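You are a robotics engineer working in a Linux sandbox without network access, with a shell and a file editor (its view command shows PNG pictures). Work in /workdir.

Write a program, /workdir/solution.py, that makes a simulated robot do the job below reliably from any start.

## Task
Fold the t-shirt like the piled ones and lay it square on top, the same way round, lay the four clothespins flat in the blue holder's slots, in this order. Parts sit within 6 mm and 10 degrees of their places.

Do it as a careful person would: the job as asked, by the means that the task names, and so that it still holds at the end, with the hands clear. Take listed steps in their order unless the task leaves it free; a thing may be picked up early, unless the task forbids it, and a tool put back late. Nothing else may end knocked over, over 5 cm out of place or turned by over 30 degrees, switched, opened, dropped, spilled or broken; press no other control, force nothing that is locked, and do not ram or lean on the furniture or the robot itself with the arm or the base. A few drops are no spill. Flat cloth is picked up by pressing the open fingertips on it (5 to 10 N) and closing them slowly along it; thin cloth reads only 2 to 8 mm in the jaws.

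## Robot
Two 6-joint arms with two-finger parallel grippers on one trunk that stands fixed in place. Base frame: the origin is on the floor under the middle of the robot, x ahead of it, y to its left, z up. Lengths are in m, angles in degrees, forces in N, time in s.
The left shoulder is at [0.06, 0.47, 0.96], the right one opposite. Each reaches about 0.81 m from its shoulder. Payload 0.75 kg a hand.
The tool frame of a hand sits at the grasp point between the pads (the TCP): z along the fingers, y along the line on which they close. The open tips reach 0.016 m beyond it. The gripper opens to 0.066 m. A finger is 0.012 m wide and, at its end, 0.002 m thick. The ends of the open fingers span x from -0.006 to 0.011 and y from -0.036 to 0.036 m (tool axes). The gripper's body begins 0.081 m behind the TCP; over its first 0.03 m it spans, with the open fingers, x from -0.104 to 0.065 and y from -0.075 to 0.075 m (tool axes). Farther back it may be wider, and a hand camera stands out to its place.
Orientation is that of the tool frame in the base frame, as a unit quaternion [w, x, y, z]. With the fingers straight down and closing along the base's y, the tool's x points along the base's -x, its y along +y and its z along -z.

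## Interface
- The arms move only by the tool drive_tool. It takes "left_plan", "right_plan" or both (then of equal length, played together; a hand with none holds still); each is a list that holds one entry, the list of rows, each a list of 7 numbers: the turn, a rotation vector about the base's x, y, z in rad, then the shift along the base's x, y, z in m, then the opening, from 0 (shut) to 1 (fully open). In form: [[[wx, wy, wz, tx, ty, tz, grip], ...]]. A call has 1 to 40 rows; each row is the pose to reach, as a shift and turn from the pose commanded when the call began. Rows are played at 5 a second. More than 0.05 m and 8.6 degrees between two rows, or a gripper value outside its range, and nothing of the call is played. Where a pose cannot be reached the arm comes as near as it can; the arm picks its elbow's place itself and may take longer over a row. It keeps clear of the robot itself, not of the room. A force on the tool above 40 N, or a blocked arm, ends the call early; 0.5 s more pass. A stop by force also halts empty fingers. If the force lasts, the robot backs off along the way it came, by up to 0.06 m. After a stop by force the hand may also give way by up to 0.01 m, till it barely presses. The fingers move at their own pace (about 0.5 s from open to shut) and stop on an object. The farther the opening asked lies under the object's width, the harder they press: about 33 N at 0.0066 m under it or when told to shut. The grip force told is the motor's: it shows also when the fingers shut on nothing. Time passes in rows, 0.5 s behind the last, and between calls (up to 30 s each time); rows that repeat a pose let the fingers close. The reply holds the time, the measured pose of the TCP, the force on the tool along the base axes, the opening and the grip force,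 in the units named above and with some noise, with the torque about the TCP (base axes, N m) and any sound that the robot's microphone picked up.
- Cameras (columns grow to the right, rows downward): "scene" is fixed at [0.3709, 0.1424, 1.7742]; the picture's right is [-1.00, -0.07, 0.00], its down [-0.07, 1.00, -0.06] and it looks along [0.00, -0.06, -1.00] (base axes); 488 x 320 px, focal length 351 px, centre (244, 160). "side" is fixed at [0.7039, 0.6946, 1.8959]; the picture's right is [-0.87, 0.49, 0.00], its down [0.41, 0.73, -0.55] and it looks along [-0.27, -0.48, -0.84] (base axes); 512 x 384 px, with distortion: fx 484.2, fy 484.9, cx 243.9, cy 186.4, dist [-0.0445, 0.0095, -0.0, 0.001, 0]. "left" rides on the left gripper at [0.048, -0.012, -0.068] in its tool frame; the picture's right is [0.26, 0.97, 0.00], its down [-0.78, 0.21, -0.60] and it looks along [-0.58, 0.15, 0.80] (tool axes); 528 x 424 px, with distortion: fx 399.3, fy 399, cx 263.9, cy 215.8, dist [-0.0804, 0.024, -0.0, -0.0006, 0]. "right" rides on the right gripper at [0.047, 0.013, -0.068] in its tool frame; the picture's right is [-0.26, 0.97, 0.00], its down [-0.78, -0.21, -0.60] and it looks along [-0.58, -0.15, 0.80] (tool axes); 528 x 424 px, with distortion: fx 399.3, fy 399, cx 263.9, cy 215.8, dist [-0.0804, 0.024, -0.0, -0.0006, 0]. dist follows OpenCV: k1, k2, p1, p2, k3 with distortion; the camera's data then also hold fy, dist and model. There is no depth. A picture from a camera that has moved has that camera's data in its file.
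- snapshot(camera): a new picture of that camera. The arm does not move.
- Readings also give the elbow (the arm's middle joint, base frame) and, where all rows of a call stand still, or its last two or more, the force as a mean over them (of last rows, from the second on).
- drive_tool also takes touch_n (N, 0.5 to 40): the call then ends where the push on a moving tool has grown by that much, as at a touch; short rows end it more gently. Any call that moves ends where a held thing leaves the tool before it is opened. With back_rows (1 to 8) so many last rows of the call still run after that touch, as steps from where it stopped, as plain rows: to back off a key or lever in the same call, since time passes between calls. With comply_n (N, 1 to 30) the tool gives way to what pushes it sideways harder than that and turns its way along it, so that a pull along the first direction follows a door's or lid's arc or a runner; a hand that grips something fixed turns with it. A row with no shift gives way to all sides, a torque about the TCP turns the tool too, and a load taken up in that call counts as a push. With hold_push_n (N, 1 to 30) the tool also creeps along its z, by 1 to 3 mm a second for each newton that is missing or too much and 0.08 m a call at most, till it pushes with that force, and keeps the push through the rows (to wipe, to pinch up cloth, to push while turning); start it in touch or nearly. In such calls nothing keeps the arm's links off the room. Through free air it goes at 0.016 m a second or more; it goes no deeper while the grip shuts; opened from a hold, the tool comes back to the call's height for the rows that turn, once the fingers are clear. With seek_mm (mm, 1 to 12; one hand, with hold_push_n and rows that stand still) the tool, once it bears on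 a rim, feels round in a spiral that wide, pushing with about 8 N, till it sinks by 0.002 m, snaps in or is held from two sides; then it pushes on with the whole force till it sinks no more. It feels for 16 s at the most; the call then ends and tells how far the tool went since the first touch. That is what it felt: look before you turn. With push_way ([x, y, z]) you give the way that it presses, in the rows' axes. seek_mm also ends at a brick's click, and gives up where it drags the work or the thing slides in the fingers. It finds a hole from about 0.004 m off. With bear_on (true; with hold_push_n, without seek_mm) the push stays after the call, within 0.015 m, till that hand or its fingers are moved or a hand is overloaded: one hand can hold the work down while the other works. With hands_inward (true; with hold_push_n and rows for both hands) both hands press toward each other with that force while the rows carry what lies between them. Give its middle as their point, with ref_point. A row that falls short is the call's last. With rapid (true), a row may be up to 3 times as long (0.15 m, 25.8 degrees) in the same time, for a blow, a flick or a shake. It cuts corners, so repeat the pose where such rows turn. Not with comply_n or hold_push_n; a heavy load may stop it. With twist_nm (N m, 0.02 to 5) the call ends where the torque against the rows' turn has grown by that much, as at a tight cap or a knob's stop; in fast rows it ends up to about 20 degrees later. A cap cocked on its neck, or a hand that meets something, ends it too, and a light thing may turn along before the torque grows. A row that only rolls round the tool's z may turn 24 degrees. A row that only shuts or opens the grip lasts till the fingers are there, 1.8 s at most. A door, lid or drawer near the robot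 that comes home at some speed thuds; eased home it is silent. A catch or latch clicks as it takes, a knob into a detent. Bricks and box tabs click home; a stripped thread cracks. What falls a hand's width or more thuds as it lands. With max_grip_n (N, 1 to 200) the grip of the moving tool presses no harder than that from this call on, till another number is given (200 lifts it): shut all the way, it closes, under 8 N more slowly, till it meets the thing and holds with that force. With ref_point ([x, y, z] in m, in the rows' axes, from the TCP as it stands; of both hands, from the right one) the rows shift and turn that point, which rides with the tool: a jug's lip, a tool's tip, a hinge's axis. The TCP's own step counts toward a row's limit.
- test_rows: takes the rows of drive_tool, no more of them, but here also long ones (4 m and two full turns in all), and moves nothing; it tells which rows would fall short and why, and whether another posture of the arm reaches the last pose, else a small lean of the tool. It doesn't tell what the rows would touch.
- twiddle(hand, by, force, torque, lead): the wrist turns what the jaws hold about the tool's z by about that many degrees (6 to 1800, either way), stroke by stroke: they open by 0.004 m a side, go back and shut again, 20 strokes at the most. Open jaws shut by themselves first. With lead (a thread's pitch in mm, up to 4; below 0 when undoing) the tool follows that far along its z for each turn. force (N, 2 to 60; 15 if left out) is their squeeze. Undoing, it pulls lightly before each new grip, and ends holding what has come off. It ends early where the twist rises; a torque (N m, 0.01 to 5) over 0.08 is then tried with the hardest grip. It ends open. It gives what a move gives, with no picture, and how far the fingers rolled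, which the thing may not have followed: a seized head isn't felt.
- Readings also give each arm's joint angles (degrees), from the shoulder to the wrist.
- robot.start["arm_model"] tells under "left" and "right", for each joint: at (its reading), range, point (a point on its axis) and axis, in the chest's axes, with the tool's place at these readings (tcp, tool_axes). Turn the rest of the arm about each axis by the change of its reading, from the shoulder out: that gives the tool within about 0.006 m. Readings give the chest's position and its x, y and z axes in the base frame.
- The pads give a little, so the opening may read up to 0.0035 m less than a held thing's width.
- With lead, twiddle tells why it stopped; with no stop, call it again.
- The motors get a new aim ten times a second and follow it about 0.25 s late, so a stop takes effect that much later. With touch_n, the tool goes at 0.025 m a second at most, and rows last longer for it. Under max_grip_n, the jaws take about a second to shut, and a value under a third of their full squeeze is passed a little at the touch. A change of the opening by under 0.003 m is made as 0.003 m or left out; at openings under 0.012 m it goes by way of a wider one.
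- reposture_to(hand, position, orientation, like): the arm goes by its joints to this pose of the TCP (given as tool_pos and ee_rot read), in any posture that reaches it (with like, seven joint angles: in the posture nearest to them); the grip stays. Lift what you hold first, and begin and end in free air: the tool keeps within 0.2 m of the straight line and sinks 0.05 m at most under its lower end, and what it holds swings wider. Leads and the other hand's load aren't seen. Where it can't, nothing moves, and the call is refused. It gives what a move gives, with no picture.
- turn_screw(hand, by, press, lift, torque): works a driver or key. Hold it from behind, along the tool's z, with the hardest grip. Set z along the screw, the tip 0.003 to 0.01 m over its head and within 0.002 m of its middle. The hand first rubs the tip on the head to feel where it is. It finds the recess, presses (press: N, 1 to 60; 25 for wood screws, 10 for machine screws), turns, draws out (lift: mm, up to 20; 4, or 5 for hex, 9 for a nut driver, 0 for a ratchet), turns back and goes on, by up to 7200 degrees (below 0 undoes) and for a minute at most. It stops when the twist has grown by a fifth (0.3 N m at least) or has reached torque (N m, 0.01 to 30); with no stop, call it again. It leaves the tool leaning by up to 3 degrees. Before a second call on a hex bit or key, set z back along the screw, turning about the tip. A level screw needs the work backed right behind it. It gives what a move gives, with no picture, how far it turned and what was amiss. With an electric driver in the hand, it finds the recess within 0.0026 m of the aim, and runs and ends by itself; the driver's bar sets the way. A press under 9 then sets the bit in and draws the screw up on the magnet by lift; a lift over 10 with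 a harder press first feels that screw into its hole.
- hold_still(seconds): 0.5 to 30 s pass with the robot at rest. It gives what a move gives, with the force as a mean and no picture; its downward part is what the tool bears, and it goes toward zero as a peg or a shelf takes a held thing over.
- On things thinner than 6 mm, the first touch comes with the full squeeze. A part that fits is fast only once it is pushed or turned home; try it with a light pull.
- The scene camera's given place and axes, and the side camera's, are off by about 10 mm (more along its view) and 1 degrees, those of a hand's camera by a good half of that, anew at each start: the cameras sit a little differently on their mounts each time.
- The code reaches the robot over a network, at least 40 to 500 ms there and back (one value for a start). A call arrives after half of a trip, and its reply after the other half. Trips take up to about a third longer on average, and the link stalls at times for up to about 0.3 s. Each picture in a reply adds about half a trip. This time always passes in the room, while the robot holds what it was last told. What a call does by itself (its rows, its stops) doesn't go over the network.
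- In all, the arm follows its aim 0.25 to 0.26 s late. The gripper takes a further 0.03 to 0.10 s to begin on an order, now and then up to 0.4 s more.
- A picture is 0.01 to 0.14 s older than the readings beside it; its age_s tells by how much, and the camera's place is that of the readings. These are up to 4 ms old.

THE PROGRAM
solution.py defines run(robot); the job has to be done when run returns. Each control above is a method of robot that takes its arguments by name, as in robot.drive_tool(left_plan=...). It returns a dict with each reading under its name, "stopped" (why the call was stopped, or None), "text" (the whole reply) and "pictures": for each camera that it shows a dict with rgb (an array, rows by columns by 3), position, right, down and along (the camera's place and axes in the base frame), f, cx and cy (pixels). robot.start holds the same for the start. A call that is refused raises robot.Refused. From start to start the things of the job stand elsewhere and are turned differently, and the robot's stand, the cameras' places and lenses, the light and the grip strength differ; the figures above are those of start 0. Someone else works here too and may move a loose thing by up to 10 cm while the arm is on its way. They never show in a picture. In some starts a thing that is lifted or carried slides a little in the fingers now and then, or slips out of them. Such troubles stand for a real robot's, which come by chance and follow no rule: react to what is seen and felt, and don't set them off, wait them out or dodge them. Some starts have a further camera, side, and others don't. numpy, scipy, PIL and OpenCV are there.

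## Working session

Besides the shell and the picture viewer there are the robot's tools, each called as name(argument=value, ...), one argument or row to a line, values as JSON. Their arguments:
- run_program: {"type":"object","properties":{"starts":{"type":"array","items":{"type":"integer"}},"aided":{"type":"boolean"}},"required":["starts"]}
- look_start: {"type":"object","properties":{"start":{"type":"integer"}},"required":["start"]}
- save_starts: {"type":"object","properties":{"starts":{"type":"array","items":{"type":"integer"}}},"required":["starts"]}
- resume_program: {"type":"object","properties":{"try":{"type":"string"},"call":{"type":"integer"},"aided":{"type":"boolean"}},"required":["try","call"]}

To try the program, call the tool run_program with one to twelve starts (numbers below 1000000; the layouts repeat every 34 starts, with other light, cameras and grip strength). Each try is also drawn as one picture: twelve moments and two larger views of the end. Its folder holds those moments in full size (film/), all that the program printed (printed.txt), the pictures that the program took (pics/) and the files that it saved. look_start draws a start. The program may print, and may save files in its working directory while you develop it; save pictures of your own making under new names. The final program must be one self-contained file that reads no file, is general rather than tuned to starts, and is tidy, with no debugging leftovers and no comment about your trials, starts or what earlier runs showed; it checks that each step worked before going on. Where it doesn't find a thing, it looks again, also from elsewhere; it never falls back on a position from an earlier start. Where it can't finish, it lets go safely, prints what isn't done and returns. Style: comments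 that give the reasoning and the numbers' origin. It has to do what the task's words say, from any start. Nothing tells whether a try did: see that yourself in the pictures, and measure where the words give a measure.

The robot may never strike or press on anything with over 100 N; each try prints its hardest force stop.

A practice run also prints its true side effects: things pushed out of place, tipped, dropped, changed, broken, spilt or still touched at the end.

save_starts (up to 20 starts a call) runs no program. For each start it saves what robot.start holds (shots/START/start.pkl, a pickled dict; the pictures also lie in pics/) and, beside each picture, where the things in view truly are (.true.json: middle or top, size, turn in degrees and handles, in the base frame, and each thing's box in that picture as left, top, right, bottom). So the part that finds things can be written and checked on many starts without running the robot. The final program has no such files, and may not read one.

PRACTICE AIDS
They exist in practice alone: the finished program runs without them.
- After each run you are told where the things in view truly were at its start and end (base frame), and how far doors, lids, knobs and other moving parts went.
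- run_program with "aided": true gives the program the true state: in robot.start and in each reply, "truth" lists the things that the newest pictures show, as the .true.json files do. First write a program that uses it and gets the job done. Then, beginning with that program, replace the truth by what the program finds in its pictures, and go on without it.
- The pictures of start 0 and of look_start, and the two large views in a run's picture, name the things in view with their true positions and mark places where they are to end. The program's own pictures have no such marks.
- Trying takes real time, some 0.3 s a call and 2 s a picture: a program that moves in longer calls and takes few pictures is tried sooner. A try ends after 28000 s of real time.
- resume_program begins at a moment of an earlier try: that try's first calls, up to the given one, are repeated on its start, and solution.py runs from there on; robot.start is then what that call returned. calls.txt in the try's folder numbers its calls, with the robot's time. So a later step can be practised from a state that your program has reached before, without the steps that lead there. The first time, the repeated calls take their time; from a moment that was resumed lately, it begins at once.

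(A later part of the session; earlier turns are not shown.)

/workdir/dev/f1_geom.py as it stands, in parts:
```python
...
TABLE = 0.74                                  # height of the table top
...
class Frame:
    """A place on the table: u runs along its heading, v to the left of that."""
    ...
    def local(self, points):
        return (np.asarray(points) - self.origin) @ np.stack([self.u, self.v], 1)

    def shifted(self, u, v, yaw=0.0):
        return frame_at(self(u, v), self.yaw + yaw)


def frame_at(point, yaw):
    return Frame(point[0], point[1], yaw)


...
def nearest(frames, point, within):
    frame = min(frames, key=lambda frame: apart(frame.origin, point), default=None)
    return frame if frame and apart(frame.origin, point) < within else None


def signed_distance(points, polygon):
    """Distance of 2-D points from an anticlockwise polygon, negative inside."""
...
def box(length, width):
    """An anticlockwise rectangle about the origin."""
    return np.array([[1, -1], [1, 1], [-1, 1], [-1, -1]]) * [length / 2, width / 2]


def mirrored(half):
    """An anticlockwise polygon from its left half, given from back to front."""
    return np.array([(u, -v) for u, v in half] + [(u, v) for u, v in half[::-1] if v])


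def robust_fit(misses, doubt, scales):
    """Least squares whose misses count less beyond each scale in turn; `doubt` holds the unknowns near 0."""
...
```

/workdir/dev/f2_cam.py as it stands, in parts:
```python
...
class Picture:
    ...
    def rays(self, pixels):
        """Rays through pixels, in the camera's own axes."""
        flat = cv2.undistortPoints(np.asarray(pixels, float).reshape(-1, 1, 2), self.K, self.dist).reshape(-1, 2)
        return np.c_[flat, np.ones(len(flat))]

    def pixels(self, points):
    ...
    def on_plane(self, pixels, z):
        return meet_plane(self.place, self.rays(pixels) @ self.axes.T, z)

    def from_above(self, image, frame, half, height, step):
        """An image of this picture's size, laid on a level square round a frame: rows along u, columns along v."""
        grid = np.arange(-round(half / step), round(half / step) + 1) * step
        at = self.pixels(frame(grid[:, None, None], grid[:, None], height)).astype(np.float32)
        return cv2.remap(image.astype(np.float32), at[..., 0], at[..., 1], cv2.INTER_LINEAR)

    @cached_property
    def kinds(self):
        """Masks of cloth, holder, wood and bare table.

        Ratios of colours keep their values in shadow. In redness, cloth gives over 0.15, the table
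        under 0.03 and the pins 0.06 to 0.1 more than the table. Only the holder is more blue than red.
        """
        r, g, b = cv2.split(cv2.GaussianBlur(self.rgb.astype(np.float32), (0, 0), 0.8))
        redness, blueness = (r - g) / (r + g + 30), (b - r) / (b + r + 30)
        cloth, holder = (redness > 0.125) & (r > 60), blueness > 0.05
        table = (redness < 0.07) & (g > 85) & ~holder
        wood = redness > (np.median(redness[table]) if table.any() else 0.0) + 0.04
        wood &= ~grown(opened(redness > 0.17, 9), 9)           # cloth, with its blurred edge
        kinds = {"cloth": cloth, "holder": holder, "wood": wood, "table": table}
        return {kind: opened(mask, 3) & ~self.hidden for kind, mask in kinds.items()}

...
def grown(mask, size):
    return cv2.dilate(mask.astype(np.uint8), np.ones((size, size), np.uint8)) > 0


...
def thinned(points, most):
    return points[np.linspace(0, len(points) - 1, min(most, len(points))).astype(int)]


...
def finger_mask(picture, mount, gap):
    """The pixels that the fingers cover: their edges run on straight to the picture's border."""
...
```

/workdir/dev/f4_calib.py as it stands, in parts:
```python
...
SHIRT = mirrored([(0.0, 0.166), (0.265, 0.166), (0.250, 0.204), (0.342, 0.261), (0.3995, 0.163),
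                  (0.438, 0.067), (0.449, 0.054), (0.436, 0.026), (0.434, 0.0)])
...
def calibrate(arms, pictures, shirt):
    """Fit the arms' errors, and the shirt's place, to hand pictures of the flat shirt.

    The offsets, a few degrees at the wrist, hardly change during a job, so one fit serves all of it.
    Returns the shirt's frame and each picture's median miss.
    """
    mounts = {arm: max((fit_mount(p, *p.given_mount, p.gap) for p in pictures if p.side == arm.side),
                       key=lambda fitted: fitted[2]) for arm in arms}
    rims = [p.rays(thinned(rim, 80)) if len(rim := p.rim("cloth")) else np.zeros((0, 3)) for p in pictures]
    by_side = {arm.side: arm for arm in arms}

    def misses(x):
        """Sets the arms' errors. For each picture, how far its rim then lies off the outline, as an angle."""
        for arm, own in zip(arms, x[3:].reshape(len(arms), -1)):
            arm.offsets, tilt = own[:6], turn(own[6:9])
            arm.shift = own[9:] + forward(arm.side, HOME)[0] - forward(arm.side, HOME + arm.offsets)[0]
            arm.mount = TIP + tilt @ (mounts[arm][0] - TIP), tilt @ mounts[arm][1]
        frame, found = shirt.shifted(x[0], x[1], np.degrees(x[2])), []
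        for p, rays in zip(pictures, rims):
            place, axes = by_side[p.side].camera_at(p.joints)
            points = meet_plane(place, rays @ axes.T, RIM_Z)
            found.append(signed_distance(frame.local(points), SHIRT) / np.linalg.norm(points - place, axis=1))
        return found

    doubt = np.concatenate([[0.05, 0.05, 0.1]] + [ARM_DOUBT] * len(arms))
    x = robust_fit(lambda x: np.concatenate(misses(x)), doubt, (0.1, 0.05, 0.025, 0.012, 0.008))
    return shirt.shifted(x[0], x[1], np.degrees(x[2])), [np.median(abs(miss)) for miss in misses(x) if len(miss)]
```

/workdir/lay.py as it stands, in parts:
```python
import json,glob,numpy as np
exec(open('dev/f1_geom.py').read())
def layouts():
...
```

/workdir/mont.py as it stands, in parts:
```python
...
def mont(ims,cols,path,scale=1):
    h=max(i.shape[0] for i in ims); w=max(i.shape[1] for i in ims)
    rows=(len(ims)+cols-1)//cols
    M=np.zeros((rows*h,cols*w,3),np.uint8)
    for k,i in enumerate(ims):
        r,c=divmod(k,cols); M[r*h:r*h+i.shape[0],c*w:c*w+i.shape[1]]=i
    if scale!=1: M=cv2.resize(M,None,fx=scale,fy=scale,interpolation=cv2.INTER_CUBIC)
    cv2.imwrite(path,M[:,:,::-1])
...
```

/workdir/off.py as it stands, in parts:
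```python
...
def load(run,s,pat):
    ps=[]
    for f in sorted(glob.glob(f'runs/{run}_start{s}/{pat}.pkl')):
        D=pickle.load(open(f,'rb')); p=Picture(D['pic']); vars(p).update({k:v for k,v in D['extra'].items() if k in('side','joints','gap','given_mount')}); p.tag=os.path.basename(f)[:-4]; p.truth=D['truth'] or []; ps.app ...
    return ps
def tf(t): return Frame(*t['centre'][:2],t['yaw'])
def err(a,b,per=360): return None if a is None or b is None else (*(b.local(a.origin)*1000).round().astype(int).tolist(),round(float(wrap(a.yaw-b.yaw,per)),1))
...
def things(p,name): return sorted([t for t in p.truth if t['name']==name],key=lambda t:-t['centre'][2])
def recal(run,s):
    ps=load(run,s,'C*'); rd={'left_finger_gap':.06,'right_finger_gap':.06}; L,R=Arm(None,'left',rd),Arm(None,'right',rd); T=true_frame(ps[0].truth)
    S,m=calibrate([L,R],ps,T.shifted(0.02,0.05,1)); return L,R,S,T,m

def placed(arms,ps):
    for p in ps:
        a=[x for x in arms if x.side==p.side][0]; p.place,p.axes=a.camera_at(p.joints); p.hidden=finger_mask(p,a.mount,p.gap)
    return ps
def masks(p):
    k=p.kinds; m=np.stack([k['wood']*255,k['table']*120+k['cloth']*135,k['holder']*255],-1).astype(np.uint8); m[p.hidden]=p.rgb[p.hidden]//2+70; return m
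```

View /workdir/pics/a.png

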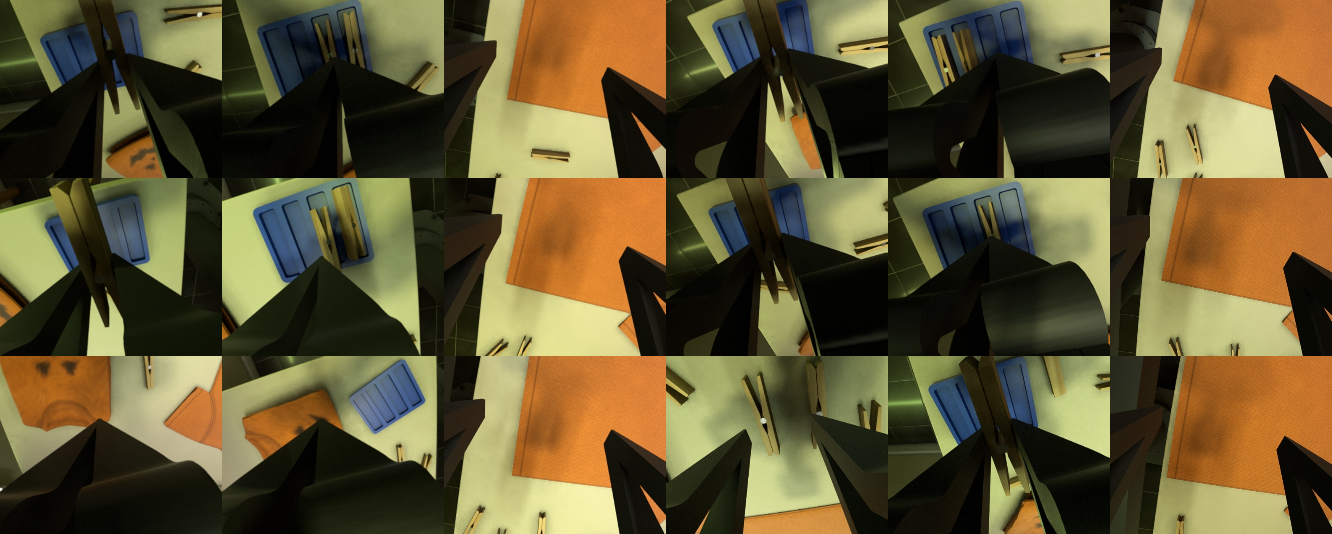

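```bash
cd /workdir && python3 - <<'EOF'
import re
s=open('dev/f2_cam.py').read()
s=s.replace('''    def from_above(self, image, frame, half, height, step):
        """An image of this picture's size, laid on a level square round a frame: rows along u, columns along v."""
        grid = np.arange(-round(half / step), round(half / step) + 1) * step
        at = self.pixels(frame(grid[:, None, None], grid[:, None], height)).astype(np.float32)
        return cv2.remap(image.astype(np.float32), at[..., 0], at[..., 1], cv2.INTER_LINEAR)
''','''    def sample(self, image, points):
        """What an image of this picture's size shows at a grid of points; 0 outside it."""
        at = self.pixels(points).astype(np.float32)
        return cv2.remap(image.astype(np.float32), at[..., 0], at[..., 1], cv2.INTER_LINEAR)
''')
s=s.replace("(g > 85) & ~holder","(g > 50) & ~holder")
s=s.replace("cloth, holder = (redness > 0.125) & (r > 60)","cloth, holder = (redness > 0.125) & (r > 50)")
open('dev/f2_cam.py','w').write(s)
s=open('dev/f1_geom.py').read()
s=s.replace('''    def shifted(self, u, v, yaw=0.0):''','''    def grid(self, half, step, height=0.0):
        """A level square of points round the origin: rows along u, columns along v."""
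        line = np.arange(-round(half / step), round(half / step) + 1) * step
        return self(line[:, None, None], line[:, None], height)

    def shifted(self, u, v, yaw=0.0):''')
open('dev/f1_geom.py','w').write(s)
s=open('dev/f4_calib.py').read()
s=s.replace('''    rims = [p.rays(thinned(rim, 80)) if len(rim := p.rim("cloth")) else np.zeros((0, 3)) for p in pictures]
    by_side = {arm.side: arm for arm in arms}
''','''    by_side = {arm.side: arm for arm in arms}
    for p in pictures:
        p.hidden = finger_mask(p, mounts[by_side[p.side]], p.gap)
    rims = [p.rays(thinned(p.rim("cloth"), 80)) for p in pictures]
''')
open('dev/f4_calib.py','w').write(s)
s=open('dev/f2_cam.py').read()
s=s.replace('''        flat = cv2.undistortPoints(np.asarray(pixels, float).reshape(-1, 1, 2), self.K, self.dist).reshape(-1, 2)
''','''        if not len(pixels):
            return np.zeros((0, 3))
        flat = cv2.undistortPoints(np.asarray(pixels, float).reshape(-1, 1, 2), self.K, self.dist).reshape(-1, 2)
''')
open('dev/f2_cam.py','w').write(s)
EOF
cat > dev/f5_find.py <<'EOF'
# ---------------------------------------------------------------- finding things

# Lengths and widths, measured in the hand camera's pictures. A pin's and a slot's u runs along
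# them, the holder's across its slots, and the pile's toward the collars.
PIN, PIN_TOP = box(0.084, 0.016), 0.016
HOLDER, HOLDER_TOP = box(0.132, 0.106), 0.013
SLOT_PITCH, SLOT_FLOOR = 0.0333, 0.006
PILE = mirrored([(-0.112, 0.0), (-0.109, 0.06), (-0.102, 0.082), (-0.09, 0.088), (0.0, 0.0915), (0.088, 0.09),
                 (0.099, 0.065), (0.109, 0.048), (0.098, 0.02), (0.096, 0.0)])
PILE_TOP, PILE_RIM = 0.042, 0.03       # its height, and that of the upper shirt's rounded edge
WORKSPACE, WORKSPACE_HALF = Frame(0.5, 0.1, 0), 0.65       # a square that holds all the table within reach


def match_shape(inside, outside, area, step, polygon, band, yaws):
    """How well a shape fits at each cell of a map round the frame `area`, and at each yaw.

    The score is the mean of `inside` within the shape plus that of `outside` in a band round it.
    Returns a function that gives the best frame and its score, and then strikes that place out.
    """
    plain = Frame(0, 0, 0)
    cells = plain.grid(np.linalg.norm(polygon, axis=1).max() + band + step, step)
    scores = []
    for yaw in yaws:
        off = signed_distance(Frame(0, 0, yaw).local(cells.reshape(-1, 3)), polygon).reshape(len(cells), -1)
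        parts = (inside, off <= 0), (outside, (off > band / 3) & (off <= band))
        scores.append(sum(cv2.filter2D(image, -1, (part / part.sum()).astype(np.float32),
                                       borderType=cv2.BORDER_CONSTANT) for image, part in parts))
    best, which = np.max(scores, 0), np.argmax(scores, 0)
    places = area.grid(len(best) // 2 * step, step)

    def next_best():
        cell = np.unravel_index(best.argmax(), best.shape)
        frame, score = frame_at(places[cell], area.yaw + yaws[which[cell]]), float(best[cell])
        best[(abs(frame.local(places)) < abs(polygon).max(0) * 1.5).all(-1)] = -1
        return frame, score

    return next_best


def evidence(pictures, kind, points):
    """A map that is 1 where the pictures show a kind of thing, -1 on bare table and 0 where neither is seen."""
    maps = [p.sample(p.kinds[kind] * 1.0 - (p.kinds["table"] & ~p.kinds[kind]), points) for p in pictures]
    return np.sum(maps, 0) / np.maximum(np.sum(np.abs(maps), 0), 1)


def fit_outline(pictures, kind, frame, polygon, heights, gate=0.025, reach=1.0, stretch=(0.0, 0.0)):
    """Move a frame till an upright prism in it has the outline that the pictures show within `reach` of it.

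    `stretch` is the share by which the prism's length and width may differ. The frame that is returned
    has the fitted `outline`, and as `support` the length of it that is seen to fit to 4 mm.
    """
    rim = np.concatenate([[p.on_plane(p.rim(kind), TABLE + h) for h in heights] for p in pictures], 1)
    rim = rim[:, np.linalg.norm(frame.local(rim[0]), axis=1) < reach]

    def moved(x):
        fitted = frame.shifted(x[0], x[1], np.degrees(x[2]))
        fitted.outline = polygon * (1 + x[3:])
        return fitted

    def misses(fitted, rim):
        return np.min([signed_distance(fitted.local(level), fitted.outline) for level in rim], 0)

    rim = rim[:, abs(misses(moved(np.zeros(5)), rim)) < gate]
    used = rim[:, thinned(np.arange(rim.shape[1]), 250)]
    doubt = np.r_[gate, gate, 0.15, np.maximum(stretch, 1e-4)]
    fitted = moved(robust_fit(lambda x: misses(moved(x), used), doubt, (gate * 0.6, gate * 0.25, 0.003)))
    fitting = rim[0, abs(misses(fitted, rim)) < 0.004]
    fitted.support = len(np.unique((fitting // 0.005), axis=0)) * 0.004    # a line runs about 4 mm through a 5 mm cell
    return fitted


def locate(pictures, kind, polygon, height, yaws, least, step=0.006, ignored=None):
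    """The frame where a shape fits the pictures best, or None if its score is under `least`.

    A shape in full view scores 2. `ignored` is a frame whose outline is left out of the search.
    """
    points = WORKSPACE.grid(WORKSPACE_HALF, step, height)
    seen = evidence(pictures, kind, points)
    if ignored:
        seen[signed_distance(ignored.local(points.reshape(-1, 3)), ignored.outline).reshape(seen.shape) < 0.02] = -1
    frame, score = match_shape(seen, -seen, WORKSPACE, step, polygon, 5 * step, yaws)()
    return frame if score > least else None


def find_shirt(pictures):
    """The flat shirt's frame, at the middle of its hem and pointing to its collar, or None."""
    middle = np.array([0.22, 0.0])
    if frame := locate(pictures, "cloth", SHIRT - middle, RIM, range(-45, 46, 5), 0.8, 0.008):
        return fit_outline(pictures, "cloth", frame, SHIRT - middle, [RIM]).shifted(*-middle)


def find_pile(pictures, shirt):
    """The pile's frame, or None."""
    shirt.outline = SHIRT
    if frame := locate(pictures, "cloth", PILE, PILE_RIM, range(-90, 90, 5), 1.5, ignored=shirt):
        # The neckline's hollow tells which way round it lies.
        fits = [fit_outline(pictures, "cloth", frame.shifted(0, 0, yaw), PILE, [PILE_RIM]) for yaw in (0, 180)]
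        return max(fits, key=lambda fitted: fitted.support)


def find_holder(pictures):
    """The holder's frame, or None."""
    if frame := locate(pictures, "holder", HOLDER, 0.008, range(-90, 90, 6), 1.1, 0.004):
        return fit_outline(pictures, "holder", frame, HOLDER, [0.001, HOLDER_TOP])


def slots_of(holder):
    return [holder.shifted(SLOT_PITCH * k, 0, 90) for k in (-1.5, -0.5, 0.5, 1.5)]


def measure_pin(picture, pin, height):
    """The middle and axis of the wood round a frame, or None unless that has a pin's size."""
    for _ in range(4):
        wood = picture.sample(picture.kinds["wood"], pin.grid(0.06, 0.0005, height + PIN_TOP / 2))
        cells = np.argwhere(wood > 0.5) * 0.0005 - 0.06
        cells = cells[abs(cells[:, 1]) < 0.0145]
        if len(cells) * 0.0005 ** 2 < 0.0006:                  # half of what a pin covers
            return None
        # A neighbour's end may reach into the band; the pin itself is the unbroken stretch round the middle.
        along = np.unique(cells[:, 0])
        runs = np.split(along, np.flatnonzero(np.diff(along) > 0.004) + 1)
        own = max(runs, key=len)
        cells = cells[(cells[:, 0] >= own[0]) & (cells[:, 0] <= own[-1])]
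        low, high = np.percentile(cells, [1, 99], axis=0)
        spread = np.cov(cells.T)
        swing = np.degrees(np.arctan2(2 * spread[0, 1], spread[0, 0] - spread[1, 1])) / 2
        pin = pin.shifted((low[0] + high[0]) / 2, cells[:, 1].mean(), swing)
    length, width = high - low
    return pin if 0.074 < length < 0.102 and width < 0.0265 and abs(swing) < 1 else None


def find_pins(picture, near, half, height=0.0):
    """Frames of the pins that show whole within `half` of a point, lying `height` above the table."""
    area, kinds = frame_at(near, 0), picture.kinds
    wood, clear = (picture.sample(mask, area.grid(half, 0.002, height + PIN_TOP / 2))
                   for mask in (kinds["wood"], grown(kinds["table"] | kinds["holder"], 5) & ~kinds["wood"]))
    next_best, pins = match_shape(wood, clear, area, 0.002, PIN, 0.014, range(-90, 90, 6)), []
    while (match := next_best())[1] > 1.25:
        pin = measure_pin(picture, match[0], height)
        if pin and not nearest(pins, pin.origin, 0.015):
            pins.append(pin)
    return pins
EOF
sed -i 's/^RIM_Z = TABLE + 0.003                  # the flat shirt.s rim/RIM = 0.003                            # height of the flat shirt'"'"'s rim/; s/rays @ axes.T, RIM_Z)/rays @ axes.T, TABLE + RIM)/' dev/f4_calib.py
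cat > t.py <<'EOF'
from off import *
bad=[]
for s in (0,4,8,18,24,33):
    L,R,S,T,m=recal('019',s); print(s,err(S,T),np.array(m)*1000); ps=placed([L,R],load('019',s,'[CSPK]*')); out=[]
    for p in ps:
        if p.side!='right' or 0.005<p.gap<0.02: continue
        tr=things(p,'clothespin'); hs=things(p,'blue holder')
        inh=lambda t: t['centre'][2]>0.751
        found=find_pins(p,p.on_plane([[264,170]],TABLE)[0],0.3,0.002)
        for t in tr:
            F=tf(t); q=p.pixels(np.array([F(u,v,0.01) for u,v in box(0.1,0.035)]+[F(0,0,0.01)])).astype(int)
            vis=(q>=0).all() and (q<[528,424]).all() and not p.hidden[q[:,1],q[:,0]].any()
            n=nearest(found,F.origin,0.02); e=err(n,F,180)
            if vis and (n is None or max(abs(e[0])/6,abs(e[1])/4,abs(e[2])/4)>1): out.append((p.tag,'H' if inh(t) else '',e,round(np.linalg.norm(p.place-F.origin),2))); bad.append((p,F))
            elif vis: out.append('.')
        for f in found:
            if not nearest([tf(t) for t in tr],f.origin,0.02): out.append((p.tag,'FALSE')); bad.append((p,f))
    print('  ',*out)
ims=[]
for p,F in bad[:24]:
    G=frame_at(F.origin,F.yaw).grid(0.07,0.001,0.008); ims+= [np.hstack([np.dstack([p.sample(im[...,k],G) for k in range(3)]).astype(np.uint8) for im in (p.rgb,masks(p))])]
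mont(ims,4,'pics/a.png')
EOF
time python3 t.py
```

```text
0 (0, 0, 0.4) [2.5 2.8 0.8 3.8 1.5 3.2 1.4 2.5 2.1 1.7 3.1]
   . . . . .
4 (1, 0, 0.2) [3.4 3.8 0.6 5.  1.2 1.  1.6 1.8 1.5 1.5 2. ]
   . . . . . ('S2', '', (0, -5, -0.0), 0.41) .
8 (0, -1, 0.1) [1.1 1.9 0.7 2.7 1.2 0.8 1.5 2.  2.2 1.5 3.8]
   . . . . . . . . . . .
18 (-1, -1, 0.1) [1.  1.3 1.  2.2 0.9 0.9 1.7 1.3 2.3 4.2 2.6]
   . ('P2', 'FALSE') . . ('S2', 'FALSE') . .
24 (0, 1, -0.3) [2.1 1.1 1.7 3.3 0.9 1.2 2.1 1.8 2.3 1.2 2.9]
   . . .
33 (-1, 0, -0.2) [2.5 1.5 1.8 2.4 1.5 0.9 2.2 1.5 2.7 3.5 2.4]
   . ('K2_0', '', (4, -3, -7.5), 0.17) . . . . .
real	1m18.369s
user	1m17.884s
sys	0m0.620s
```

View /workdir/pics/a.png

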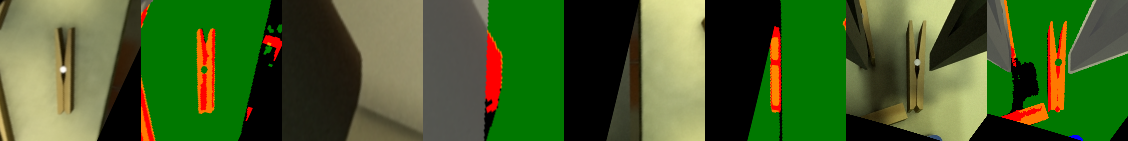

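```bash
cd /workdir && python3 - <<'EOF'
s=open('dev/f5_find.py').read()
a=s.index('def measure_pin'); b=s.index('def find_pins')
s=s[:a]+'''def measure_pin(picture, pin, height):
    """The middle and axis of the wood round a frame, or None unless that has a pin's size."""
    step = 0.0005
    for _ in range(4):
        wood = picture.sample(picture.kinds["wood"], pin.grid(0.06, step, height + PIN_TOP / 2)) > 0.5
        line = np.linspace(-0.06, 0.06, len(wood))
        wood[:, abs(line) > 0.0145] = False
        rows = np.flatnonzero(wood.any(1))
        rows = max(np.split(rows, np.flatnonzero(np.diff(rows) * step > 0.004) + 1), key=len)
        if wood[rows].sum() * step ** 2 < 0.0006:              # half of what a pin covers
            return None
        low, high = line[wood[rows].argmax(1)], -line[wood[rows, ::-1].argmax(1)]
        # Medians over each half are not misled by the end of a neighbour.
        back, front = (np.median(half) for half in np.array_split((low + high) / 2, 2))
        length = (rows[-1] - rows[0]) * step
        swing = np.degrees(np.arctan2(front - back, length / 2))
        pin = pin.shifted((line[rows[0]] + line[rows[-1]]) / 2, (back + front) / 2, swing)
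    return pin if 0.074 < length < 0.104 and 0.011 < np.median(high - low) < 0.025 and abs(swing) < 1.5 else None


'''+s[b:]
open('dev/f5_find.py','w').write(s)
EOF
sed -i 's/if p.side!=.right. or 0.005<p.gap<0.02: continue/if p.side!="right" or 0.005<p.gap<0.02 or p.tag[0]=="C": continue/; s/elif vis: out.append(...)/elif vis: out.append(e)/' t.py; time python3 t.py
```

```text
0 (0, 0, 0.4) [2.5 2.8 0.8 3.8 1.5 3.2 1.4 2.5 2.1 1.7 3.1]
   (0, -1, 0.5) (0, 0, 0.4) (0, 0, 0.3) (1, -1, 0.1)
4 (1, 0, 0.2) [3.4 3.8 0.6 5.  1.2 1.  1.6 1.8 1.5 1.5 2. ]
   (-2, 0, 2.1) (1, -1, -0.0) (-2, 0, 0.1) (-2, 0, 0.1) (0, -4, 0.7) ('S2', '', (0, -5, 0.3), 0.41) (0, 4, 0.3)
8 (0, -1, 0.1) [1.1 1.9 0.7 2.7 1.2 0.8 1.5 2.  2.2 1.5 3.8]
   (-1, -1, -0.3) (4, -1, -0.1) (-1, 2, 0.4) (1, -1, -0.4) (3, 1, 0.0) (2, 1, -0.1) (2, 0, -0.2) (0, 1, 0.3) (4, 2, -0.1) (4, -1, -1.0) (-4, 3, 0.3)
18 (-1, -1, 0.1) [1.  1.3 1.  2.2 0.9 0.9 1.7 1.3 2.3 4.2 2.6]
   (1, 1, 1.0) ('P2', 'FALSE') (1, 0, 0.3) (-1, -2, -0.0) (-1, 0, 0.1) (-1, 2, 0.3)
24 (0, 1, -0.3) [2.1 1.1 1.7 3.3 0.9 1.2 2.1 1.8 2.3 1.2 2.9]
   (2, -1, 0.3) (3, 1, -0.8) (0, -3, -0.8)
33 (-1, 0, -0.2) [2.5 1.5 1.8 2.4 1.5 0.9 2.2 1.5 2.7 3.5 2.4]
   (3, 1, -0.4) (2, -2, -1.1) (3, 1, 0.1) (-2, 2, -0.2) (0, 0, -0.3) (0, -1, -1.0) (2, -1, -1.0)
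real	1m1.331s
user	1m1.070s
sys	0m0.460s
```

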